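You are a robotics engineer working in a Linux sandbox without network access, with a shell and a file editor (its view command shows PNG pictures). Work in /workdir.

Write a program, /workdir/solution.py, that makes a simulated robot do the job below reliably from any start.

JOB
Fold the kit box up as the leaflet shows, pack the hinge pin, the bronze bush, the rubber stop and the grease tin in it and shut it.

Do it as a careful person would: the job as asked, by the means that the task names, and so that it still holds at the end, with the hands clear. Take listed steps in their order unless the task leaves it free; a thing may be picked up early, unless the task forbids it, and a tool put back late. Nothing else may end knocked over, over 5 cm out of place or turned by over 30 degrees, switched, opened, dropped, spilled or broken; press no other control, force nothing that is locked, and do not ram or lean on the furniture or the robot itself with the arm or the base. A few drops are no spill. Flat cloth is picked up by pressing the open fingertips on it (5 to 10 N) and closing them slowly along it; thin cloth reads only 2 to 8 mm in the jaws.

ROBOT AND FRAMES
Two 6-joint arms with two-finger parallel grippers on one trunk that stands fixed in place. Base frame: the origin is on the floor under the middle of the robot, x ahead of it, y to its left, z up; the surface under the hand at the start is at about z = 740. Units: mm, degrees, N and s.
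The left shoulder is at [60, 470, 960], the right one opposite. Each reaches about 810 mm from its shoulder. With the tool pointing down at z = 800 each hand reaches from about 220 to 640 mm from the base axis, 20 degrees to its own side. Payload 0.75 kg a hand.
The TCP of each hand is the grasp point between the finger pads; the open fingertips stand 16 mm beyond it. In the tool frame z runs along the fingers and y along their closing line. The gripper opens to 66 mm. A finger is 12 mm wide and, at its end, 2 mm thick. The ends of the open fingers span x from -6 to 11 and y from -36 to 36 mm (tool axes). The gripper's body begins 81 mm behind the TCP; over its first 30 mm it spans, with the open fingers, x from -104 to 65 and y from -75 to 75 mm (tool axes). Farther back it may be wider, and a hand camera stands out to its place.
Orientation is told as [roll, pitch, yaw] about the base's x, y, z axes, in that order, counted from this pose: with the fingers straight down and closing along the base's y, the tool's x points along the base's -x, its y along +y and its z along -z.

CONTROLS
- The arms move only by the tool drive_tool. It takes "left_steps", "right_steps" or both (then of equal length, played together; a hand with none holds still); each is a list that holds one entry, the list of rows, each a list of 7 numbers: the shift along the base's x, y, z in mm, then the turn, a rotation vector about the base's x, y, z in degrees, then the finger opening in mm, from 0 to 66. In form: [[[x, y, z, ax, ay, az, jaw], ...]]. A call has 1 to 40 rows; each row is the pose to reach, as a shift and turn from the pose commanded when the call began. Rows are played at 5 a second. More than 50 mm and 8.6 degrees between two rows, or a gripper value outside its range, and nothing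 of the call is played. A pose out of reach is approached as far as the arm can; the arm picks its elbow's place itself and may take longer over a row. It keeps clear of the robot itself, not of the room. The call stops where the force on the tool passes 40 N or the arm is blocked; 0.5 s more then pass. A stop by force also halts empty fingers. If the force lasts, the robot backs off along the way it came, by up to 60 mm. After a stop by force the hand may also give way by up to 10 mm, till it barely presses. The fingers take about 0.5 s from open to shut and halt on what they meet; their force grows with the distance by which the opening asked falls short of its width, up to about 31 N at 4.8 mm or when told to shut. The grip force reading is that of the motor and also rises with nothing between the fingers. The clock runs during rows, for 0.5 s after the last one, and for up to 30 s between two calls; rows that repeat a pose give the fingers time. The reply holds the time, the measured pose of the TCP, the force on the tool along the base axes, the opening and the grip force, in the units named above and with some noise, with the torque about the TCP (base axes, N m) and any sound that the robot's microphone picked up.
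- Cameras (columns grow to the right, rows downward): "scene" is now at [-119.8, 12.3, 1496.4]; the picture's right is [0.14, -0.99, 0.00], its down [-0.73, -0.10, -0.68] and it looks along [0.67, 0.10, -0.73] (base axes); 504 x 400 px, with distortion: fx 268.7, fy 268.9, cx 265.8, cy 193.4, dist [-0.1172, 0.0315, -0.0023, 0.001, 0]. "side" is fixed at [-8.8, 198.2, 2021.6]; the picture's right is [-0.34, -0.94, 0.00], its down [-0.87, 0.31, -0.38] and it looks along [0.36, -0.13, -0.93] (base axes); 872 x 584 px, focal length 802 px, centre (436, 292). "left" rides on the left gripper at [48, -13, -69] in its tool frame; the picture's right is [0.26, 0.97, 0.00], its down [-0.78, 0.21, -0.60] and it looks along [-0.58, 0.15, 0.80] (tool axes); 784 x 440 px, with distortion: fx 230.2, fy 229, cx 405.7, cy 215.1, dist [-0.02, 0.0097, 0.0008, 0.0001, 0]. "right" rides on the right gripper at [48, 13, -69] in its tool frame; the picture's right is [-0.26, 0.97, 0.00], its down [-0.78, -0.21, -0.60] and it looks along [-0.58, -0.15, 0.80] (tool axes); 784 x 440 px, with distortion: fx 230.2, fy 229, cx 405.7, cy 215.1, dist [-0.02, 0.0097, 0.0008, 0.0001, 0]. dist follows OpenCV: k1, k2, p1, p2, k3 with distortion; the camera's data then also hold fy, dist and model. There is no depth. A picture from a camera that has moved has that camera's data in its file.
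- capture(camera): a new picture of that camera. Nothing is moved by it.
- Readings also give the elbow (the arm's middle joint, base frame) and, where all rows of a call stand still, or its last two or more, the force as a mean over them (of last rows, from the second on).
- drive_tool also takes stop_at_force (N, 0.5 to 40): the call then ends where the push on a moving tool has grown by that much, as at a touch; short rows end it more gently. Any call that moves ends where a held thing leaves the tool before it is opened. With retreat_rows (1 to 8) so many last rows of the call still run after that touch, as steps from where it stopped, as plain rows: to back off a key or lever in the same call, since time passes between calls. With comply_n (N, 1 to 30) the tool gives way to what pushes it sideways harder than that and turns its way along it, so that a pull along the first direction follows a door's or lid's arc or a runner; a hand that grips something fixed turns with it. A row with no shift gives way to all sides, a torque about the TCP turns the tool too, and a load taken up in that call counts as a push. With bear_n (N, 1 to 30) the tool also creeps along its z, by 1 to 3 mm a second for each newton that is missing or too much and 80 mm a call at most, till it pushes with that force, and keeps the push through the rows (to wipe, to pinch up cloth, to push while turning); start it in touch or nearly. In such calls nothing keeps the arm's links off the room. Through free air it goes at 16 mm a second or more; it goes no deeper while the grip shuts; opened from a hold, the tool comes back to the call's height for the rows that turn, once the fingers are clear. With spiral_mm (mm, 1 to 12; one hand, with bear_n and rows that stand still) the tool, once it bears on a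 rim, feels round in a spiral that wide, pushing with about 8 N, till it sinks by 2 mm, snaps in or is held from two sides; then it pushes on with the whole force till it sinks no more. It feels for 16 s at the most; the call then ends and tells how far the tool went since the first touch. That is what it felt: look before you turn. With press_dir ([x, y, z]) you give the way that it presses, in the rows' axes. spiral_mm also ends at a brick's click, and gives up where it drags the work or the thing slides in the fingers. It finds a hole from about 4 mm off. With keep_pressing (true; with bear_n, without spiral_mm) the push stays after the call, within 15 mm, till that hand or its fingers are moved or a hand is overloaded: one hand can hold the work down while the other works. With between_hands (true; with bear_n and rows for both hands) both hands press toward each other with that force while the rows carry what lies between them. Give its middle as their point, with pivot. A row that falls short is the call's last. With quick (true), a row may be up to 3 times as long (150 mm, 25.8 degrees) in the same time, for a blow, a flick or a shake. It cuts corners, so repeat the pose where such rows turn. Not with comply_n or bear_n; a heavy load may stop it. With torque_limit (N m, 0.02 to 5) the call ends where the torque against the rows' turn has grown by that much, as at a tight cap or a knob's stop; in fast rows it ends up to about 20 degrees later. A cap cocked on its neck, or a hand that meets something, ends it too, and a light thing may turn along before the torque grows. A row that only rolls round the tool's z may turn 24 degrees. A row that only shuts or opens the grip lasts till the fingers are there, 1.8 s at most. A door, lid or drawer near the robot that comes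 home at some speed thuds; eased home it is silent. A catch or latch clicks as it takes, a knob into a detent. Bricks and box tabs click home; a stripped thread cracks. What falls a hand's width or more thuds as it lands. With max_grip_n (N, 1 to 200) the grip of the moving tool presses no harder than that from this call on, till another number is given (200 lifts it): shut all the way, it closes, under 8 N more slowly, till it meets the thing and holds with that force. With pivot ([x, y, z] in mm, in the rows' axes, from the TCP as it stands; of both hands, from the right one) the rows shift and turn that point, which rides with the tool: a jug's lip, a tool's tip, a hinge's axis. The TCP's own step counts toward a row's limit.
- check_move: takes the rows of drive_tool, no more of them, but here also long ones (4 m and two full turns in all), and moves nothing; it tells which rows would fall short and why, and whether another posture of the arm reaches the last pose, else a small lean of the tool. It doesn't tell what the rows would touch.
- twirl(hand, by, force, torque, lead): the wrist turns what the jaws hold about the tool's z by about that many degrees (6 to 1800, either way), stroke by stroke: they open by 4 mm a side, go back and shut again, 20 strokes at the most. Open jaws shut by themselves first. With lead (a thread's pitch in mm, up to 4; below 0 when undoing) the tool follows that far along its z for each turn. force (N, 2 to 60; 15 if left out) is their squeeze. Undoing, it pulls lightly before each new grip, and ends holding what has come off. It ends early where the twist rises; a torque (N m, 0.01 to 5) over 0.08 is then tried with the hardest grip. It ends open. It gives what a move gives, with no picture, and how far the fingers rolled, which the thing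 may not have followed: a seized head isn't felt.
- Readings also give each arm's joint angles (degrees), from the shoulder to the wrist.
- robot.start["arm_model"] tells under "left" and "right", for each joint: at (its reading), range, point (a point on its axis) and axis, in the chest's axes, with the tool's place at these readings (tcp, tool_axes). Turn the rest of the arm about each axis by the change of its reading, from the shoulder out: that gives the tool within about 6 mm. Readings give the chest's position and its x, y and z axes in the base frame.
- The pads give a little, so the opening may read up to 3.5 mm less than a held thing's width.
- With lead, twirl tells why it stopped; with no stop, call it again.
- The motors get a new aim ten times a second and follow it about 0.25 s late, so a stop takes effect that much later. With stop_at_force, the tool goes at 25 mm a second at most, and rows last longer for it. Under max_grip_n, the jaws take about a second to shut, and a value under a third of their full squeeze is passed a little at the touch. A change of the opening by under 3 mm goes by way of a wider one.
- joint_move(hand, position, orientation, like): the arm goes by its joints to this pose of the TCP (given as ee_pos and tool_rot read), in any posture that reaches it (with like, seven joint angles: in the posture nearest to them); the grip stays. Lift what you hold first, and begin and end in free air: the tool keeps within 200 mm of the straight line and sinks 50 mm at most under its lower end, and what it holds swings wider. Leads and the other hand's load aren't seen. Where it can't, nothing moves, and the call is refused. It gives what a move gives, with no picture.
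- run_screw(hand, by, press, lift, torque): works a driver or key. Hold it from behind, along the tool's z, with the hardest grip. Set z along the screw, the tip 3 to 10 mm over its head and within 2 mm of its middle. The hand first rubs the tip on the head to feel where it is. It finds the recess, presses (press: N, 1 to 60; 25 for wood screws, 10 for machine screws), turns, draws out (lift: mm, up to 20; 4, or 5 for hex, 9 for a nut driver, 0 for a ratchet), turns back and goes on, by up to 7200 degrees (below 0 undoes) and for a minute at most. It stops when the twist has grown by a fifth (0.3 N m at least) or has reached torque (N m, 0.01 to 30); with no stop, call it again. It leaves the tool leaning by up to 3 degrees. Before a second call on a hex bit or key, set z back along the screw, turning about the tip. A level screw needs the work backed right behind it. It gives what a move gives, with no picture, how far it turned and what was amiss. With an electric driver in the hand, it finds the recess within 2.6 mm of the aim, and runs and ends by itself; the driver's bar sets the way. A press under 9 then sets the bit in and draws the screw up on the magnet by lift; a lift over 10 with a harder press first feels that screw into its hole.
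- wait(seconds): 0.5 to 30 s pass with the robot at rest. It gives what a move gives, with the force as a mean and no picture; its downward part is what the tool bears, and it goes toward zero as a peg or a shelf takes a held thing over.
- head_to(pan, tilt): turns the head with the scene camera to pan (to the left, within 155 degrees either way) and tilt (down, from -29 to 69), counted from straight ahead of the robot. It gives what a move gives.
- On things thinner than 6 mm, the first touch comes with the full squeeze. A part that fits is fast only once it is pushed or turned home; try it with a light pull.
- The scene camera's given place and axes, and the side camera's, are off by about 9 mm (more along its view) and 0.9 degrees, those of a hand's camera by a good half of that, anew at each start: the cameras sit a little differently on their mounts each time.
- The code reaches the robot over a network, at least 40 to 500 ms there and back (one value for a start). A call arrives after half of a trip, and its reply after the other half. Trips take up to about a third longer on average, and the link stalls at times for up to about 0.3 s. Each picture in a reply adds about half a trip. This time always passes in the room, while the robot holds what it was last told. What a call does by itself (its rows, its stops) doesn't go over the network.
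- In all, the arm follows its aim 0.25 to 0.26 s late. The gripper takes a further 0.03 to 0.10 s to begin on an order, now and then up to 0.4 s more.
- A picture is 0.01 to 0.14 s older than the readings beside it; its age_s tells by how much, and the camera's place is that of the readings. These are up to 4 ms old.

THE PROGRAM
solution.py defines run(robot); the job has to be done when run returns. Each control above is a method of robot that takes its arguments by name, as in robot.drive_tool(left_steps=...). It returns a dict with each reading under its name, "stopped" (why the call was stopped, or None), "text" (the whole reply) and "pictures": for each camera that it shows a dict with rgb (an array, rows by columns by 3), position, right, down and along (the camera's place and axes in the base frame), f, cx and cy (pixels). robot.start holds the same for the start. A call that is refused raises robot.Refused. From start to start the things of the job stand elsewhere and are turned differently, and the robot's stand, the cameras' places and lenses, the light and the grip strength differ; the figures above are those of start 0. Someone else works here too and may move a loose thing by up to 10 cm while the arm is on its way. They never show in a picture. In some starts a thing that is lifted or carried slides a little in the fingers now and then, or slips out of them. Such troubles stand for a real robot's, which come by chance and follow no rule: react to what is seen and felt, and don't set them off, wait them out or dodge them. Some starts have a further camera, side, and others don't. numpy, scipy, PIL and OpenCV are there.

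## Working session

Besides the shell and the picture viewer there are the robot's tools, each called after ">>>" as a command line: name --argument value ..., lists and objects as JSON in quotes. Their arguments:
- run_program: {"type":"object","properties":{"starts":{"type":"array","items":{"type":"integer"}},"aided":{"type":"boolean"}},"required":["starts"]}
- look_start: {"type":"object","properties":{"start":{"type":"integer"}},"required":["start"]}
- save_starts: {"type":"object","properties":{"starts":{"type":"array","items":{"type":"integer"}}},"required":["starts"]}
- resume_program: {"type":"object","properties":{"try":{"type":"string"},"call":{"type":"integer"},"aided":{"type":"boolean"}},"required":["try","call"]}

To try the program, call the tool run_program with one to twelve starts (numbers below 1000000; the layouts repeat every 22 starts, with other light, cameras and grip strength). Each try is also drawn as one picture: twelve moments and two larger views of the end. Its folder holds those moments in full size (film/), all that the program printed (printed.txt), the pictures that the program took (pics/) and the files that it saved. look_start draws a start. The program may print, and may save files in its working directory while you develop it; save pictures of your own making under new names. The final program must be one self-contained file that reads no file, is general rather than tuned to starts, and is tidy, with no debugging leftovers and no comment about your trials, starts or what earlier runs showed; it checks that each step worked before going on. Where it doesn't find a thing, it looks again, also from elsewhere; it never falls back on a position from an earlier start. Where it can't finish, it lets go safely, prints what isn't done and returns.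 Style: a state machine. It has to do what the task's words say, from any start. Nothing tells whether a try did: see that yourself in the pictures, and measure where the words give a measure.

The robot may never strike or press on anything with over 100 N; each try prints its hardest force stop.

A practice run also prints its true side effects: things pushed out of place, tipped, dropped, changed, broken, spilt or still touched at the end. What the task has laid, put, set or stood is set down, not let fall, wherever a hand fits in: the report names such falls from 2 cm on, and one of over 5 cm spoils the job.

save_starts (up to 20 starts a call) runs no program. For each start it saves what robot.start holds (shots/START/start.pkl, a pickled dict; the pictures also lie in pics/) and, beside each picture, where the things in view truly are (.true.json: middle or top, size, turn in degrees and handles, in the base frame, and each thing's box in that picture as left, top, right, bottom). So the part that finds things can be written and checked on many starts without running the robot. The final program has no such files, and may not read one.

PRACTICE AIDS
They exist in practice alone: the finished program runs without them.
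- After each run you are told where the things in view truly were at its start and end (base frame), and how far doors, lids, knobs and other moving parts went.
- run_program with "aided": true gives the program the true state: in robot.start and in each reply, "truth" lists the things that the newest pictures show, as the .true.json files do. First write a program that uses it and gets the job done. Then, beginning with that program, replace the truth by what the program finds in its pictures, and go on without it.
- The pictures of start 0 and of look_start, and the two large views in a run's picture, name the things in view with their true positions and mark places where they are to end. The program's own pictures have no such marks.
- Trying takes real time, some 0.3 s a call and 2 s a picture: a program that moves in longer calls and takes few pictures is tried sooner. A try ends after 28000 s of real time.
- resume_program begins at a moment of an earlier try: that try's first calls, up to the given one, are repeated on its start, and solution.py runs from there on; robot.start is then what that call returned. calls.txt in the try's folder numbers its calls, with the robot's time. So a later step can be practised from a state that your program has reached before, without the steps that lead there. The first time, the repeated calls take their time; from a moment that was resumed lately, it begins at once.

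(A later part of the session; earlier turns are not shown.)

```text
start 58: the program ran to its end; ended at 1500 s after 795 calls; force stops 0; side effects: none; picture: runs/058_start58/film.png
truly, at the start (base frame, mm): kit box middle [472.0, -21.0, 741.0], turned 18.0 degrees; hinge pin middle [555.0, -426.0, 750.0], turned 171.0 degrees; kit box inside top [472.0, -19.0, 743.0], turned 18.0 degrees; bronze bush middle [596.0, -300.0, 750.0], turned -120.0 degrees; rubber stop middle [516.0, 381.0, 750.0], turned 170.0 degrees; grease tin middle [666.0, 254.0, 750.0], turned 144.0 degrees; kit box left lid wing middle [309.0, 136.0, 741.0], turned to 0.0 degrees (shut 90.0, open 0.0); kit box left back ear middle [331.0, 38.0, 741.0], turned to 0.0 degrees (shut 90.0, open 0.0); kit box lid middle [410.0, 166.0, 741.0], turned to 0.0 degrees (shut 90.0, open 0.0); kit box back wall middle [441.0, 75.0, 741.0], turned to -0.0 degrees (shut 90.0, open 0.0); kit box lid flap middle [382.0, 253.0, 741.0], turned to 0.0 degrees (shut 90.0, open 0.0); kit box left side middle [362.0, -57.0, 741.0], turned to 0.0 degrees (shut 90.0, open 0.0); kit box right lid wing middle [510.0, 202.0, 741.0], turned to 0.0 degrees (shut 90.0, open 0.0); kit box left front ear middle [395.0, -155.0, 741.0], turned to -0.0 degrees (shut 90.0, open 0.0); kit box right back ear middle [551.0, 111.0, 741.0], turned to 0.0 degrees (shut 90.0, open 0.0); kit box wall top middle [513.0, -144.0, 741.0], turned to -0.0 degrees (shut 90.0, open 0.0)
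truly, at the end (base frame, mm): kit box middle [404.0, -50.0, 741.0], turned 4.0 degrees; hinge pin middle [382.0, -85.0, 753.0], turned -177.0 degrees; kit box inside top [404.0, -49.0, 743.0], turned 4.0 degrees; bronze bush middle [457.0, -79.0, 753.0], turned 160.0 degrees; rubber stop middle [370.0, -26.0, 753.0], turned -36.0 degrees; grease tin middle [440.0, -21.0, 753.0], turned 65.0 degrees; kit box wall top middle [409.0, -124.0, 791.0], turned to 79.4 degrees (shut 90.0, open 0.0); kit box front wall middle [409.0, -127.0, 766.0], turned to 89.5 degrees (shut 90.0, open 0.0); kit box left front ear middle [347.0, -128.0, 765.0], turned to 89.6 degrees (shut 90.0, open 0.0); kit box inner wall middle [409.0, -120.0, 768.0], turned to 99.6 degrees (shut 90.0, open 0.0); kit box lid flap middle [408.0, -115.0, 766.0], turned to 85.6 degrees (shut 90.0, open 0.0); kit box right front ear middle [471.0, -119.0, 766.0], turned to 89.6 degrees (shut 90.0, open 0.0); kit box lid middle [403.0, -43.0, 788.0], turned to 94.2 degrees (shut 90.0, open 0.0); kit box left lid wing middle [318.0, -52.0, 770.0], turned to 93.8 degrees (shut 90.0, open 0.0); kit box left side middle [313.0, -57.0, 766.0], turned to 91.4 degrees (shut 90.0, open 0.0); kit box back wall middle [398.0, 27.0, 766.0], turned to 87.6 degrees (shut 90.0, open 0.0)
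truly, parts that move: kit box left lid wing turns from 90 (shut) to 0 (open) degrees: 0 at the start, 0 to 158 on the way, 93.8 at the end; kit box left back ear turns from 90 (shut) to 0 (open) degrees: 0 at the start, -76.3 to 165.4 on the way, 90 at the end; kit box lid turns from 90 (shut) to 0 (open) degrees: 0 at the start, -0.2 to 94.2 on the way, 94.2 at the end; kit box back wall turns from 90 (shut) to 0 (open) degrees: -0 at the start, -1.1 to 90.8 on the way, 87.6 at the end; kit box lid flap turns from 90 (shut) to 0 (open) degrees: 0 at the start, -14.2 to 104.8 on the way, 85.6 at the end; kit box left side turns from 90 (shut) to 0 (open) degrees: 0 at the start, 0 to 160.2 on the way, 91.4 at the end; kit box right lid wing turns from 90 (shut) to 0 (open) degrees: 0 at the start, 0 to 159.5 on the way, 95.2 at the end; kit box left front ear turns from 90 (shut) to 0 (open) degrees: -0 at the start, -76.4 to 156.2 on the way, 89.6 at the end
rubber stop packed: the rubber stop is not where it was
grease tin packed: stopped in row 9 (left hand): the held thing left the tool; the commanded pose is now the measured one

start 59: the program ran to its end; ended at 1277 s after 696 calls; force stops 0; side effects: none; picture: runs/058_start59/film.png
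truly, at the start (base frame, mm): kit box middle [444.0, -2.0, 741.0], turned 7.0 degrees; hinge pin middle [511.0, -447.0, 750.0], turned 6.0 degrees; kit box inside top [443.0, 0.0, 743.0], turned 7.0 degrees; bronze bush middle [581.0, -298.0, 750.0], turned -167.0 degrees; rubber stop middle [392.0, 365.0, 750.0], turned -19.0 degrees; grease tin middle [634.0, 233.0, 750.0], turned -178.0 degrees; kit box left lid wing middle [315.0, 185.0, 741.0], turned to 0.0 degrees (shut 90.0, open 0.0); kit box left back ear middle [316.0, 85.0, 741.0], turned to 0.0 degrees (shut 90.0, open 0.0); kit box lid middle [420.0, 194.0, 741.0], turned to 0.0 degrees (shut 90.0, open 0.0); kit box left front ear middle [341.0, -117.0, 741.0], turned to -0.0 degrees (shut 90.0, open 0.0); kit box back wall middle [432.0, 99.0, 741.0], turned to -0.0 degrees (shut 90.0, open 0.0); kit box left side middle [328.0, -15.0, 741.0], turned to 0.0 degrees (shut 90.0, open 0.0); kit box lid flap middle [409.0, 285.0, 741.0], turned to 0.0 degrees (shut 90.0, open 0.0); kit box inner wall middle [462.0, -157.0, 741.0], turned to -0.0 degrees (shut 90.0, open 0.0); kit box wall top middle [459.0, -130.0, 741.0], turned to -0.0 degrees (shut 90.0, open 0.0); kit box front wall middle [456.0, -102.0, 741.0], turned to -0.0 degrees (shut 90.0, open 0.0)
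truly, at the end (base frame, mm): kit box middle [415.0, -54.0, 741.0], turned 0.0 degrees; hinge pin middle [392.0, -75.0, 753.0], turned 0.0 degrees; kit box inside top [415.0, -52.0, 743.0], turned 0.0 degrees; bronze bush middle [466.0, -83.0, 753.0], turned 126.0 degrees; rubber stop middle [381.0, -34.0, 753.0], turned -99.0 degrees; grease tin middle [453.0, -28.0, 753.0], turned 122.0 degrees; kit box wall top middle [415.0, -127.0, 791.0], turned to 79.7 degrees (shut 90.0, open 0.0); kit box front wall middle [415.0, -131.0, 766.0], turned to 89.5 degrees (shut 90.0, open 0.0); kit box left front ear middle [354.0, -128.0, 765.0], turned to 89.6 degrees (shut 90.0, open 0.0); kit box inner wall middle [415.0, -124.0, 768.0], turned to 99.3 degrees (shut 90.0, open 0.0); kit box lid flap middle [415.0, -119.0, 766.0], turned to 85.6 degrees (shut 90.0, open 0.0); kit box right front ear middle [478.0, -127.0, 766.0], turned to 89.6 degrees (shut 90.0, open 0.0); kit box lid middle [415.0, -47.0, 788.0], turned to 94.2 degrees (shut 90.0, open 0.0); kit box left lid wing middle [330.0, -50.0, 770.0], turned to 96.7 degrees (shut 90.0, open 0.0); kit box left side middle [324.0, -55.0, 766.0], turned to 91.4 degrees (shut 90.0, open 0.0); kit box right lid wing middle [499.0, -49.0, 770.0], turned to 98.0 degrees (shut 90.0, open 0.0)
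truly, parts that move: kit box left lid wing turns from 90 (shut) to 0 (open) degrees: 0 at the start, 0 to 162.6 on the way, 96.7 at the end; kit box left back ear turns from 90 (shut) to 0 (open) degrees: 0 at the start, -74.8 to 163.3 on the way, 89.8 at the end; kit box lid turns from 90 (shut) to 0 (open) degrees: 0 at the start, -0.4 to 94.2 on the way, 94.2 at the end; kit box left front ear turns from 90 (shut) to 0 (open) degrees: -0 at the start, -74.9 to 156.5 on the way, 89.6 at the end; kit box back wall turns from 90 (shut) to 0 (open) degrees: -0 at the start, -2.2 to 90.7 on the way, 87.6 at the end; kit box left side turns from 90 (shut) to 0 (open) degrees: 0 at the start, 0 to 159.7 on the way, 91.4 at the end; kit box lid flap turns from 90 (shut) to 0 (open) degrees: 0 at the start, -13.9 to 105.6 on the way, 85.6 at the end; kit box inner wall turns from 90 (shut) to 0 (open) degrees: -0 at the start, -0 to 108.8 on the way, 99.3 at the end

start 60: the program ran to its end; ended at 1302 s after 704 calls; force stops 0; side effects: none; picture: runs/058_start60/film.png
truly, at the start (base frame, mm): kit box middle [433.0, 60.0, 741.0], turned 33.0 degrees; hinge pin middle [381.0, -380.0, 750.0], turned -134.0 degrees; kit box inside top [432.0, 62.0, 743.0], turned 33.0 degrees; bronze bush middle [405.0, -274.0, 750.0], turned -77.0 degrees; rubber stop middle [564.0, 366.0, 750.0], turned -166.0 degrees; grease tin middle [372.0, 421.0, 750.0], turned 127.0 degrees; kit box lid middle [327.0, 226.0, 741.0], turned to -0.0 degrees (shut 90.0, open 0.0); kit box back wall middle [379.0, 145.0, 741.0], turned to -0.0 degrees (shut 90.0, open 0.0); kit box left front ear middle [390.0, -89.0, 741.0], turned to -0.0 degrees (shut 90.0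, open 0.0); kit box left side middle [335.0, -2.0, 741.0], turned to 0.0 degrees (shut 90.0, open 0.0); kit box right lid wing middle [415.0, 286.0, 741.0], turned to 0.0 degrees (shut 90.0, open 0.0); kit box right back ear middle [477.0, 207.0, 741.0], turned to 0.0 degrees (shut 90.0, open 0.0); kit box left lid wing middle [236.0, 172.0, 741.0], turned to 0.0 degrees (shut 90.0, open 0.0); kit box lid flap middle [278.0, 304.0, 741.0], turned to 0.0 degrees (shut 90.0, open 0.0); kit box left back ear middle [281.0, 83.0, 741.0], turned to 0.0 degrees (shut 90.0, open 0.0); kit box front wall middle [488.0, -25.0, 741.0], turned to -0.0 degrees (shut 90.0, open 0.0)
truly, at the end (base frame, mm): kit box middle [399.0, -59.0, 741.0], turned -1.0 degrees; hinge pin middle [374.0, -80.0, 753.0], turned -1.0 degrees; kit box inside top [399.0, -57.0, 743.0], turned -1.0 degrees; rubber stop middle [365.0, -32.0, 753.0], turned 78.0 degrees; grease tin middle [435.0, -32.0, 753.0], turned -55.0 degrees; kit box wall top middle [398.0, -132.0, 791.0], turned to 80.5 degrees (shut 90.0, open 0.0); kit box front wall middle [398.0, -136.0, 766.0], turned to 89.5 degrees (shut 90.0, open 0.0); kit box inner wall middle [398.0, -129.0, 767.0], turned to 98.5 degrees (shut 90.0, open 0.0); kit box lid flap middle [398.0, -124.0, 769.0], turned to 86.9 degrees (shut 90.0, open 0.0); kit box left front ear middle [336.0, -131.0, 766.0], turned to 89.6 degrees (shut 90.0, open 0.0); kit box right front ear middle [460.0, -134.0, 766.0], turned to 89.6 degrees (shut 90.0, open 0.0); kit box lid middle [399.0, -52.0, 790.0], turned to 92.8 degrees (shut 90.0, open 0.0); kit box left lid wing middle [314.0, -53.0, 771.0], turned to 94.7 degrees (shut 90.0, open 0.0); kit box left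 side middle [308.0, -57.0, 766.0], turned to 90.9 degrees (shut 90.0, open 0.0); kit box right lid wing middle [484.0, -57.0, 772.0], turned to 98.6 degrees (shut 90.0, open 0.0); kit box right side middle [491.0, -61.0, 766.0], turned to 89.4 degrees (shut 90.0, open 0.0)
truly, parts that move: kit box lid turns from 90 (shut) to 0 (open) degrees: -0 at the start, -0.2 to 92.8 on the way, 92.8 at the end; kit box back wall turns from 90 (shut) to 0 (open) degrees: -0 at the start, -1 to 90.8 on the way, 87.5 at the end; kit box left front ear turns from 90 (shut) to 0 (open) degrees: -0 at the start, -71.9 to 153.6 on the way, 89.6 at the end; kit box left side turns from 90 (shut) to 0 (open) degrees: 0 at the start, 0 to 158.7 on the way, 90.9 at the end; kit box right lid wing turns from 90 (shut) to 0 (open) degrees: 0 at the start, 0 to 165 on the way, 98.6 at the end; kit box right back ear turns from 90 (shut) to 0 (open) degrees: 0 at the start, -26.3 to 161.2 on the way, 90.1 at the end; kit box left lid wing turns from 90 (shut) to 0 (open) degrees: 0 at the start, 0 to 160.2 on the way, 94.7 at the end; kit box lid flap turns from 90 (shut) to 0 (open) degrees: 0 at the start, -14.1 to 107.3 on the way, 86.9 at the end

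start 61: the program ran to its end; ended at 1297 s after 690 calls; force stops 0; side effects: none; picture: runs/058_start61/film.png
truly, at the start (base frame, mm): kit box middle [422.0, -96.0, 741.0], turned -11.0 degrees; hinge pin middle [602.0, -361.0, 750.0], turned -100.0 degrees; kit box inside top [422.0, -95.0, 743.0], turned -11.0 degrees; bronze bush middle [276.0, -284.0, 750.0], turned -59.0 degrees; rubber stop middle [245.0, 283.0, 750.0], turned -42.0 degrees; grease tin middle [366.0, 317.0, 750.0], turned 29.0 degrees; kit box inner wall middle [392.0, -250.0, 741.0], turned to -0.0 degrees (shut 90.0, open 0.0); kit box wall top middle [397.0, -223.0, 741.0], turned to -0.0 degrees (shut 90.0, open 0.0); kit box front wall middle [403.0, -196.0, 741.0], turned to -0.0 degrees (shut 90.0, open 0.0); kit box left back ear middle [328.0, 25.0, 741.0], turned to 0.0 degrees (shut 90.0, open 0.0); kit box left lid wing middle [357.0, 120.0, 741.0], turned to 0.0 degrees (shut 90.0, open 0.0); kit box left front ear middle [289.0, -175.0, 741.0], turned to -0.0 degrees (shut 90.0, open 0.0); kit box right front ear middle [516.0, -219.0, 741.0], turned to -0.0 degrees (shut 90.0, open 0.0); kit box left side middle [308.0, -74.0, 741.0], turned to 0.0 degrees (shut 90.0, open 0.0); kit box back wall middle [441.0, 3.0, 741.0], turned to -0.0 degrees (shut 90.0, open 0.0); kit box lid middle [460.0, 97.0, 741.0], turned to 0.0 degrees (shut 90.0, open 0.0)
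truly, at the end (base frame, mm): kit box middle [411.0, -49.0, 741.0], turned -4.0 degrees; hinge pin middle [388.0, -80.0, 753.0], turned 176.0 degrees; kit box inside top [411.0, -47.0, 743.0], turned -4.0 degrees; bronze bush middle [459.0, -79.0, 753.0], turned 30.0 degrees; rubber stop middle [384.0, -17.0, 753.0], turned 76.0 degrees; grease tin middle [453.0, -27.0, 753.0], turned 83.0 degrees; kit box wall top middle [405.0, -122.0, 791.0], turned to 80.5 degrees (shut 90.0, open 0.0); kit box front wall middle [405.0, -125.0, 766.0], turned to 89.5 degrees (shut 90.0, open 0.0); kit box inner wall middle [406.0, -118.0, 768.0], turned to 98.6 degrees (shut 90.0, open 0.0); kit box lid flap middle [406.0, -114.0, 766.0], turned to 85.5 degrees (shut 90.0, open 0.0); kit box left front ear middle [344.0, -117.0, 765.0], turned to 89.6 degrees (shut 90.0, open 0.0); kit box right front ear middle [468.0, -127.0, 766.0], turned to 89.6 degrees (shut 90.0, open 0.0); kit box lid middle [412.0, -42.0, 788.0], turned to 94.2 degrees (shut 90.0, open 0.0); kit box left lid wing middle [327.0, -38.0, 770.0], turned to 96.0 degrees (shut 90.0, open 0.0); kit box left side middle [321.0, -42.0, 766.0], turned to 91.5 degrees (shut 90.0, open 0.0); kit box back wall middle [417.0, 29.0, 766.0], turned to 87.6 degrees (shut 90.0, open 0.0)
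truly, parts that move: kit box inner wall turns from 90 (shut) to 0 (open) degrees: -0 at the start, -0.1 to 109.1 on the way, 98.6 at the end; kit box wall top turns from 90 (shut) to 0 (open) degrees: -0 at the start, -0 to 102.3 on the way, 80.5 at the end; kit box front wall turns from 90 (shut) to 0 (open) degrees: -0 at the start, -0.2 to 90.5 on the way, 89.5 at the end; kit box left back ear turns from 90 (shut) to 0 (open) degrees: 0 at the start, -75 to 164.3 on the way, 89.8 at the end; kit box left lid wing turns from 90 (shut) to 0 (open) degrees: 0 at the start, 0 to 161.7 on the way, 96 at the end; kit box left front ear turns from 90 (shut) to 0 (open) degrees: -0 at the start, -75 to 156.4 on the way, 89.6 at the end; kit box right front ear turns from 90 (shut) to 0 (open) degrees: -0 at the start, -55.1 to 154.6 on the way, 89.6 at the end; kit box left side turns from 90 (shut) to 0 (open) degrees: 0 at the start, 0 to 159.7 on the way, 91.5 at the end
grease tin packed: the grease tin is not where it was

start 62: the program ran to its end; ended at 1373 s after 708 calls; force stops 0; side effects: none; picture: runs/058_start62/film.png
truly, at the start (base frame, mm): kit box middle [461.0, -161.0, 741.0], turned -11.0 degrees; hinge pin middle [489.0, -408.0, 750.0], turned 77.0 degrees; kit box inside top [461.0, -160.0, 743.0], turned -11.0 degrees; bronze bush middle [355.0, -462.0, 750.0], turned -87.0 degrees; rubber stop middle [401.0, 284.0, 750.0], turned 104.0 degrees; grease tin middle [587.0, 324.0, 750.0], turned 159.0 degrees; kit box left lid wing middle [395.0, 55.0, 741.0], turned to 0.0 degrees (shut 90.0, open 0.0); kit box wall top middle [436.0, -288.0, 741.0], turned to -0.0 degrees (shut 90.0, open 0.0); kit box inner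 wall middle [431.0, -315.0, 741.0], turned to -0.0 degrees (shut 90.0, open 0.0); kit box front wall middle [442.0, -261.0, 741.0], turned to -0.0 degrees (shut 90.0, open 0.0); kit box left front ear middle [327.0, -240.0, 741.0], turned to -0.0 degrees (shut 90.0, open 0.0); kit box left back ear middle [366.0, -41.0, 741.0], turned to 0.0 degrees (shut 90.0, open 0.0); kit box lid middle [498.0, 32.0, 741.0], turned to 0.0 degrees (shut 90.0, open 0.0); kit box right front ear middle [555.0, -284.0, 741.0], turned to -0.0 degrees (shut 90.0, open 0.0); kit box lid flap middle [515.0, 122.0, 741.0], turned to 0.0 degrees (shut 90.0, open 0.0); kit box left side middle [347.0, -139.0, 741.0], turned to 0.0 degrees (shut 90.0, open 0.0)
truly, at the end (base frame, mm): kit box middle [417.0, -67.0, 741.0], turned -4.0 degrees; hinge pin middle [386.0, -100.0, 753.0], turned 176.0 degrees; kit box inside top [417.0, -66.0, 743.0], turned -4.0 degrees; bronze bush middle [462.0, -100.0, 753.0], turned -29.0 degrees; rubber stop middle [385.0, -44.0, 753.0], turned 76.0 degrees; grease tin middle [457.0, -45.0, 753.0], turned -143.0 degrees; kit box wall top middle [412.0, -141.0, 791.0], turned to 79.8 degrees (shut 90.0, open 0.0); kit box front wall middle [412.0, -144.0, 766.0], turned to 89.5 degrees (shut 90.0, open 0.0); kit box inner wall middle [412.0, -137.0, 768.0], turned to 99.3 degrees (shut 90.0, open 0.0); kit box left front ear middle [351.0, -137.0, 765.0], turned to 89.6 degrees (shut 90.0, open 0.0); kit box lid flap middle [413.0, -132.0, 765.0], turned to 85.4 degrees (shut 90.0, open 0.0); kit box right front ear middle [474.0, -145.0, 766.0], turned to 89.6 degrees (shut 90.0, open 0.0); kit box lid middle [417.0, -60.0, 788.0], turned to 94.4 degrees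 (shut 90.0, open 0.0); kit box left lid wing middle [332.0, -57.0, 769.0], turned to 95.8 degrees (shut 90.0, open 0.0); kit box left side middle [326.0, -61.0, 766.0], turned to 91.3 degrees (shut 90.0, open 0.0); kit box right lid wing middle [502.0, -68.0, 769.0], turned to 97.1 degrees (shut 90.0, open 0.0)
truly, parts that move: kit box left lid wing turns from 90 (shut) to 0 (open) degrees: 0 at the start, 0 to 160.3 on the way, 95.8 at the end; kit box wall top turns from 90 (shut) to 0 (open) degrees: -0 at the start, -0 to 98.1 on the way, 79.8 at the end; kit box inner wall turns from 90 (shut) to 0 (open) degrees: -0 at the start, -0 to 109 on the way, 99.3 at the end; kit box front wall turns from 90 (shut) to 0 (open) degrees: -0 at the start, -0.2 to 90.6 on the way, 89.5 at the end; kit box left front ear turns from 90 (shut) to 0 (open) degrees: -0 at the start, -74.7 to 155.8 on the way, 89.6 at the end; kit box left back ear turns from 90 (shut) to 0 (open) degrees: 0 at the start, -74.7 to 164.3 on the way, 89.8 at the end; kit box lid turns from 90 (shut) to 0 (open) degrees: 0 at the start, -0.2 to 94.4 on the way, 94.4 at the end; kit box right front ear turns from 90 (shut) to 0 (open) degrees: -0 at the start, -68.7 to 154.4 on the way, 89.6 at the end

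start 63: the program ran to its end; ended at 1414 s after 707 calls; force stops 0; side effects: none; picture: runs/058_start63/film.png
truly, at the start (base frame, mm): kit box middle [421.0, -23.0, 741.0], turned 19.0 degrees; hinge pin middle [378.0, -327.0, 750.0], turned 41.0 degrees; kit box inside top [421.0, -21.0, 743.0], turned 19.0 degrees; bronze bush middle [553.0, -295.0, 750.0], turned -148.0 degrees; rubber stop middle [337.0, 354.0, 750.0], turned 42.0 degrees; grease tin middle [583.0, 248.0, 750.0], turned -33.0 degrees; kit box lid middle [356.0, 163.0, 741.0], turned to 0.0 degrees (shut 90.0, open 0.0); kit box back wall middle [388.0, 73.0, 741.0], turned to -0.0 degrees (shut 90.0, open 0.0); kit box right lid wing middle [454.0, 201.0, 741.0], turned to 0.0 degrees (shut 90.0, open 0.0); kit box right back ear middle [497.0, 111.0, 741.0], turned to 0.0 degrees (shut 90.0, open 0.0); kit box lid flap middle [325.0, 250.0, 741.0], turned to 0.0 degrees (shut 90.0, open 0.0); kit box left lid wing middle [255.0, 131.0, 741.0], turned to 0.0 degrees (shut 90.0, open 0.0); kit box left front ear middle [346.0, -158.0, 741.0], turned to -0.0 degrees (shut 90.0, open 0.0); kit box left back ear middle [278.0, 34.0, 741.0], turned to 0.0 degrees (shut 90.0, open 0.0); kit box left side middle [312.0, -61.0, 741.0], turned to 0.0 degrees (shut 90.0, open 0.0); kit box right side middle [531.0, 16.0, 741.0], turned to 0.0 degrees (shut 90.0, open 0.0)
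truly, at the end (base frame, mm): kit box middle [409.0, -48.0, 741.0], turned 2.0 degrees; hinge pin middle [383.0, -83.0, 753.0], turned -179.0 degrees; kit box inside top [409.0, -46.0, 743.0], turned 2.0 degrees; bronze bush middle [462.0, -80.0, 753.0], turned -173.0 degrees; rubber stop middle [377.0, -24.0, 753.0], turned 84.0 degrees; grease tin middle [448.0, -21.0, 753.0], turned -71.0 degrees; kit box wall top middle [411.0, -121.0, 791.0], turned to 79.8 degrees (shut 90.0, open 0.0); kit box front wall middle [412.0, -125.0, 766.0], turned to 89.5 degrees (shut 90.0, open 0.0); kit box left front ear middle [350.0, -123.0, 765.0], turned to 89.6 degrees (shut 90.0, open 0.0); kit box inner wall middle [411.0, -117.0, 768.0], turned to 99.2 degrees (shut 90.0, open 0.0); kit box lid flap middle [411.0, -113.0, 765.0], turned to 85.4 degrees (shut 90.0, open 0.0); kit box right front ear middle [474.0, -119.0, 766.0], turned to 89.6 degrees (shut 90.0, open 0.0); kit box lid middle [409.0, -41.0, 788.0], turned to 94.3 degrees (shut 90.0, open 0.0); kit box left lid wing middle [324.0, -46.0, 769.0], turned to 95.6 degrees (shut 90.0, open 0.0); kit box left side middle [318.0, -51.0, 766.0], turned to 91.3 degrees (shut 90.0, open 0.0); kit box back wall middle [406.0, 30.0, 766.0], turned to 87.6 degrees (shut 90.0, open 0.0)
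truly, parts that move: kit box lid turns from 90 (shut) to 0 (open) degrees: 0 at the start, -0.3 to 94.3 on the way, 94.3 at the end; kit box back wall turns from 90 (shut) to 0 (open) degrees: -0 at the start, -1.2 to 90.8 on the way, 87.6 at the end; kit box right lid wing turns from 90 (shut) to 0 (open) degrees: 0 at the start, 0 to 162.8 on the way, 97.5 at the end; kit box right back ear turns from 90 (shut) to 0 (open) degrees: 0 at the start, -35.3 to 162.2 on the way, 90.3 at the end; kit box lid flap turns from 90 (shut) to 0 (open) degrees: 0 at the start, -14.6 to 108.8 on the way, 85.4 at the end; kit box left lid wing turns from 90 (shut) to 0 (open) degrees: 0 at the start, 0 to 159.9 on the way, 95.6 at the end; kit box left front ear turns from 90 (shut) to 0 (open) degrees: -0 at the start, -72.5 to 156.1 on the way, 89.6 at the end; kit box left back ear turns from 90 (shut) to 0 (open) degrees: 0 at the start, -72.5 to 165.8 on the way, 91.4 at the end

start 64: the program ran to its end; ended at 1469 s after 686 calls; force stops 0; side effects: none; picture: runs/058_start64/film.png
truly, at the start (base frame, mm): kit box middle [443.0, -7.0, 741.0], turned 16.0 degrees; hinge pin middle [480.0, -330.0, 750.0], turned 53.0 degrees; kit box inside top [442.0, -5.0, 743.0], turned 16.0 degrees; bronze bush middle [382.0, -311.0, 750.0], turned 24.0 degrees; rubber stop middle [565.0, 316.0, 750.0], turned 19.0 degrees; grease tin middle [488.0, 349.0, 750.0], turned 110.0 degrees; kit box lid middle [387.0, 182.0, 741.0], turned to -0.0 degrees (shut 90.0, open 0.0); kit box left front ear middle [361.0, -138.0, 741.0], turned to -0.0 degrees (shut 90.0, open 0.0); kit box back wall middle [414.0, 90.0, 741.0], turned to -0.0 degrees (shut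 90.0, open 0.0); kit box wall top middle [479.0, -131.0, 741.0], turned to -0.0 degrees (shut 90.0, open 0.0); kit box front wall middle [471.0, -104.0, 741.0], turned to -0.0 degrees (shut 90.0, open 0.0); kit box left lid wing middle [285.0, 156.0, 741.0], turned to 0.0 degrees (shut 90.0, open 0.0); kit box inner wall middle [487.0, -157.0, 741.0], turned to -0.0 degrees (shut 90.0, open 0.0); kit box right lid wing middle [488.0, 215.0, 741.0], turned to 0.0 degrees (shut 90.0, open 0.0); kit box left back ear middle [303.0, 57.0, 741.0], turned to 0.0 degrees (shut 90.0, open 0.0); kit box left side middle [331.0, -40.0, 741.0], turned to 0.0 degrees (shut 90.0, open 0.0)
truly, at the end (base frame, mm): kit box middle [399.0, -50.0, 741.0], turned 1.0 degrees; kit box inside top [399.0, -48.0, 743.0], turned 1.0 degrees; bronze bush middle [447.0, -77.0, 753.0], turned -173.0 degrees; rubber stop middle [368.0, -29.0, 753.0], turned -98.0 degrees; grease tin middle [435.0, -23.0, 753.0], turned -29.0 degrees; kit box wall top middle [401.0, -123.0, 791.0], turned to 79.8 degrees (shut 90.0, open 0.0); kit box front wall middle [401.0, -127.0, 766.0], turned to 89.5 degrees (shut 90.0, open 0.0); kit box inner wall middle [401.0, -119.0, 768.0], turned to 99.2 degrees (shut 90.0, open 0.0); kit box left front ear middle [339.0, -124.0, 765.0], turned to 89.6 degrees (shut 90.0, open 0.0); kit box lid flap middle [401.0, -115.0, 765.0], turned to 85.4 degrees (shut 90.0, open 0.0); kit box right front ear middle [463.0, -122.0, 766.0], turned to 89.6 degrees (shut 90.0, open 0.0); kit box lid middle [399.0, -43.0, 788.0], turned to 94.3 degrees (shut 90.0, open 0.0); kit box left lid wing middle [314.0, -47.0, 769.0], turned to 94.2 degrees (shut 90.0, open 0.0);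 kit box left side middle [308.0, -52.0, 766.0], turned to 91.4 degrees (shut 90.0, open 0.0); kit box back wall middle [398.0, 28.0, 766.0], turned to 87.6 degrees (shut 90.0, open 0.0); kit box right lid wing middle [484.0, -43.0, 769.0], turned to 97.2 degrees (shut 90.0, open 0.0)
truly, parts that move: kit box lid turns from 90 (shut) to 0 (open) degrees: -0 at the start, -0.2 to 94.3 on the way, 94.3 at the end; kit box left front ear turns from 90 (shut) to 0 (open) degrees: -0 at the start, -75.4 to 157.1 on the way, 89.6 at the end; kit box back wall turns from 90 (shut) to 0 (open) degrees: -0 at the start, -1.1 to 90.8 on the way, 87.6 at the end; kit box wall top turns from 90 (shut) to 0 (open) degrees: -0 at the start, -0 to 97.4 on the way, 79.8 at the end; kit box front wall turns from 90 (shut) to 0 (open) degrees: -0 at the start, -0.2 to 90.5 on the way, 89.5 at the end; kit box left lid wing turns from 90 (shut) to 0 (open) degrees: 0 at the start, 0 to 158.2 on the way, 94.2 at the end; kit box inner wall turns from 90 (shut) to 0 (open) degrees: -0 at the start, -0 to 109.6 on the way, 99.2 at the end; kit box right lid wing turns from 90 (shut) to 0 (open) degrees: 0 at the start, 0 to 162.2 on the way, 97.2 at the end

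start 65: the program ran to its end; ended at 1267 s after 686 calls; force stops 0; side effects: none; picture: runs/058_start65/film.png
truly, at the start (base frame, mm): kit box middle [458.0, -141.0, 741.0], turned -2.0 degrees; hinge pin middle [474.0, -462.0, 750.0], turned -102.0 degrees; kit box inside top [458.0, -140.0, 743.0], turned -2.0 degrees; bronze bush middle [336.0, -355.0, 750.0], turned -35.0 degrees; rubber stop middle [322.0, 239.0, 750.0], turned 115.0 degrees; grease tin middle [585.0, 230.0, 750.0], turned -144.0 degrees; kit box left lid wing middle [358.0, 62.0, 741.0], turned to 0.0 degrees (shut 90.0, open 0.0); kit box left back ear middle [345.0, -37.0, 741.0], turned to 0.0 degrees (shut 90.0, open 0.0); kit box inner wall middle [453.0, -298.0, 741.0], turned to -0.0 degrees (shut 90.0, open 0.0); kit box wall top middle [454.0, -271.0, 741.0], turned to -0.0 degrees (shut 90.0, open 0.0); kit box front wall middle [455.0, -243.0, 741.0], turned to -0.0 degrees (shut 90.0, open 0.0); kit box lid middle [464.0, 56.0, 741.0], turned to 0.0 degrees (shut 90.0, open 0.0); kit box back wall middle [461.0, -40.0, 741.0], turned to -0.0 degrees (shut 90.0, open 0.0); kit box left front ear middle [339.0, -240.0, 741.0], turned to -0.0 degrees (shut 90.0, open 0.0); kit box lid flap middle [466.0, 147.0, 741.0], turned to 0.0 degrees (shut 90.0, open 0.0); kit box left side middle [342.0, -138.0, 741.0], turned to 0.0 degrees (shut 90.0, open 0.0)
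truly, at the end (base frame, mm): kit box middle [418.0, -57.0, 741.0], turned -3.0 degrees; hinge pin middle [393.0, -77.0, 753.0], turned -3.0 degrees; kit box inside top [418.0, -55.0, 743.0], turned -3.0 degrees; bronze bush middle [467.0, -84.0, 753.0], turned 23.0 degrees; rubber stop middle [388.0, -31.0, 753.0], turned 77.0 degrees; grease tin middle [459.0, -35.0, 753.0], turned -147.0 degrees; kit box wall top middle [414.0, -130.0, 791.0], turned to 80.2 degrees (shut 90.0, open 0.0); kit box front wall middle [414.0, -134.0, 766.0], turned to 89.5 degrees (shut 90.0, open 0.0); kit box inner wall middle [414.0, -127.0, 768.0], turned to 98.8 degrees (shut 90.0, open 0.0); kit box left front ear middle [352.0, -127.0, 765.0], turned to 89.6 degrees (shut 90.0, open 0.0); kit box lid flap middle [414.0, -122.0, 765.0], turned to 85.4 degrees (shut 90.0, open 0.0); kit box right front ear middle [476.0, -134.0, 766.0], turned to 89.6 degrees (shut 90.0, open 0.0); kit box lid middle [418.0, -50.0, 788.0], turned to 94.4 degrees (shut 90.0, open 0.0); kit box left lid wing middle [333.0, -48.0, 769.0], turned to 95.9 degrees (shut 90.0, open 0.0); kit box left side middle [327.0, -52.0, 766.0], turned to 91.4 degrees (shut 90.0, open 0.0); kit box right lid wing middle [502.0, -57.0, 769.0], turned to 100.0 degrees (shut 90.0, open 0.0)
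truly, parts that move: kit box left lid wing turns from 90 (shut) to 0 (open) degrees: 0 at the start, 0 to 162.9 on the way, 95.9 at the end; kit box left back ear turns from 90 (shut) to 0 (open) degrees: 0 at the start, -76.5 to 165.2 on the way, 90.4 at the end; kit box inner wall turns from 90 (shut) to 0 (open) degrees: -0 at the start, -0 to 107.7 on the way, 98.8 at the end; kit box wall top turns from 90 (shut) to 0 (open) degrees: -0 at the start, -0 to 99.7 on the way, 80.2 at the end; kit box front wall turns from 90 (shut) to 0 (open) degrees: -0 at the start, -0.2 to 90.5 on the way, 89.5 at the end; kit box lid turns from 90 (shut) to 0 (open) degrees: 0 at the start, -0.2 to 94.4 on the way, 94.4 at the end; kit box back wall turns from 90 (shut) to 0 (open) degrees: -0 at the start, -1.2 to 90.8 on the way, 87.6 at the end; kit box left front ear turns from 90 (shut) to 0 (open) degrees: -0 at the start, -76.6 to 157.2 on the way, 89.6 at the end

start 66: the program ran to its end; ended at 1511 s after 752 calls; force stops 0; side effects: none; picture: runs/058_start66/film.png
truly, at the start (base frame, mm): kit box middle [475.0, -29.0, 741.0], turned -8.0 degrees; hinge pin middle [400.0, -307.0, 750.0], turned 39.0 degrees; kit box inside top [476.0, -27.0, 743.0], turned -8.0 degrees; bronze bush middle [646.0, -242.0, 750.0], turned 161.0 degrees; rubber stop middle [330.0, 223.0, 750.0], turned 170.0 degrees; grease tin middle [393.0, 342.0, 750.0], turned 23.0 degrees; kit box left lid wing middle [397.0, 184.0, 741.0], turned to 0.0 degrees (shut 90.0, open 0.0); kit box left back ear middle [374.0, 86.0, 741.0], turned to 0.0 degrees (shut 90.0, open 0.0); kit box lid middle [502.0, 167.0, 741.0], turned to 0.0 degrees (shut 90.0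, open 0.0); kit box lid flap middle [514.0, 257.0, 741.0], turned to 0.0 degrees (shut 90.0, open 0.0); kit box back wall middle [489.0, 71.0, 741.0], turned to -0.0 degrees (shut 90.0, open 0.0); kit box left front ear middle [347.0, -115.0, 741.0], turned to -0.0 degrees (shut 90.0, open 0.0); kit box left side middle [360.0, -14.0, 741.0], turned to 0.0 degrees (shut 90.0, open 0.0); kit box wall top middle [458.0, -157.0, 741.0], turned to -0.0 degrees (shut 90.0, open 0.0); kit box front wall middle [462.0, -129.0, 741.0], turned to -0.0 degrees (shut 90.0, open 0.0); kit box inner wall middle [455.0, -184.0, 741.0], turned to -0.0 degrees (shut 90.0, open 0.0)
truly, at the end (base frame, mm): kit box middle [413.0, -39.0, 741.0], turned -1.0 degrees; hinge pin middle [387.0, -57.0, 753.0], turned -1.0 degrees; kit box inside top [413.0, -37.0, 743.0], turned -1.0 degrees; bronze bush middle [461.0, -73.0, 753.0], turned 97.0 degrees; rubber stop middle [383.0, -14.0, 753.0], turned -101.0 degrees; kit box wall top middle [411.0, -112.0, 791.0], turned to 80.2 degrees (shut 90.0, open 0.0); kit box front wall middle [411.0, -116.0, 766.0], turned to 89.5 degrees (shut 90.0, open 0.0); kit box inner wall middle [411.0, -109.0, 768.0], turned to 98.9 degrees (shut 90.0, open 0.0); kit box left front ear middle [350.0, -111.0, 765.0], turned to 89.6 degrees (shut 90.0, open 0.0); kit box lid flap middle [412.0, -104.0, 766.0], turned to 85.7 degrees (shut 90.0, open 0.0); kit box right front ear middle [474.0, -114.0, 766.0], turned to 89.6 degrees (shut 90.0, open 0.0); kit box lid middle [413.0, -32.0, 788.0], turned to 94.0 degrees (shut 90.0, open 0.0); kit box back wall middle [415.0, 39.0, 766.0], turned to 87.7 degrees (shut 90.0, open 0.0); kit box left back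 ear middle [351.0, 35.0, 765.0], turned to 91.6 degrees (shut 90.0, open 0.0); kit box left lid wing middle [328.0, -33.0, 770.0], turned to 96.1 degrees (shut 90.0, open 0.0); kit box left side middle [322.0, -37.0, 766.0], turned to 91.4 degrees (shut 90.0, open 0.0)
truly, parts that move: kit box left lid wing turns from 90 (shut) to 0 (open) degrees: 0 at the start, 0 to 161.8 on the way, 96.1 at the end; kit box left back ear turns from 90 (shut) to 0 (open) degrees: 0 at the start, -72.4 to 164.7 on the way, 91.6 at the end; kit box lid turns from 90 (shut) to 0 (open) degrees: 0 at the start, -0.4 to 94 on the way, 94 at the end; kit box lid flap turns from 90 (shut) to 0 (open) degrees: 0 at the start, -13.3 to 109.9 on the way, 85.7 at the end; kit box back wall turns from 90 (shut) to 0 (open) degrees: -0 at the start, -1.2 to 90.8 on the way, 87.7 at the end; kit box left front ear turns from 90 (shut) to 0 (open) degrees: -0 at the start, -72.4 to 155.7 on the way, 89.6 at the end; kit box left side turns from 90 (shut) to 0 (open) degrees: 0 at the start, 0 to 158.9 on the way, 91.4 at the end; kit box wall top turns from 90 (shut) to 0 (open) degrees: -0 at the start, -0 to 97.6 on the way, 80.2 at the end
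hinge pin packed: the fingers missed the hinge pin
```

```bash
cd /workdir && python3 exp/ends.py 058 && ls -la /tmp/a.png && cat exp/ends.py && wc -l solution.py
```

```text
-rw-r--r-- 1 agent agent 1358826 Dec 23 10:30 /tmp/a.png
# unaided run: box before shutting and at the end, from the scene camera
import cv2,numpy as np,glob,sys,os,json
T=[]
for d in sorted(glob.glob(f'/workdir/runs/{sys.argv[1]}*')):
    f=sorted(glob.glob(d+'/pics/*_scene.png'),key=lambda f:int(os.path.basename(f).split('_')[0])); col=[]
    for x in (f[-4],f[-1]):
        c=json.load(open(x[:-3]+'json')); p=np.array([415,0,760])-c['position']; z=p@c['along']
        im=cv2.getRectSubPix(cv2.imread(x),(int(c['f']*.42),int(c['f']*.28)),(c['cx']+c['f']*(p@c['right'])/z,c['cy']+c['f']*(p@c['down'])/z))
        col.append(cv2.resize(im,(270,180),interpolation=2))
    im=np.vstack(col); cv2.putText(im,d.split('start')[1],(2,16),0,.6,(0,255,0),2); T.append(im)
T+=[T[0]*0]*(-len(T)%6); cv2.imwrite('/tmp/a.png',np.vstack([np.hstack(T[i:i+6]) for i in range(0,len(T),6)]))
1939 solution.py
```

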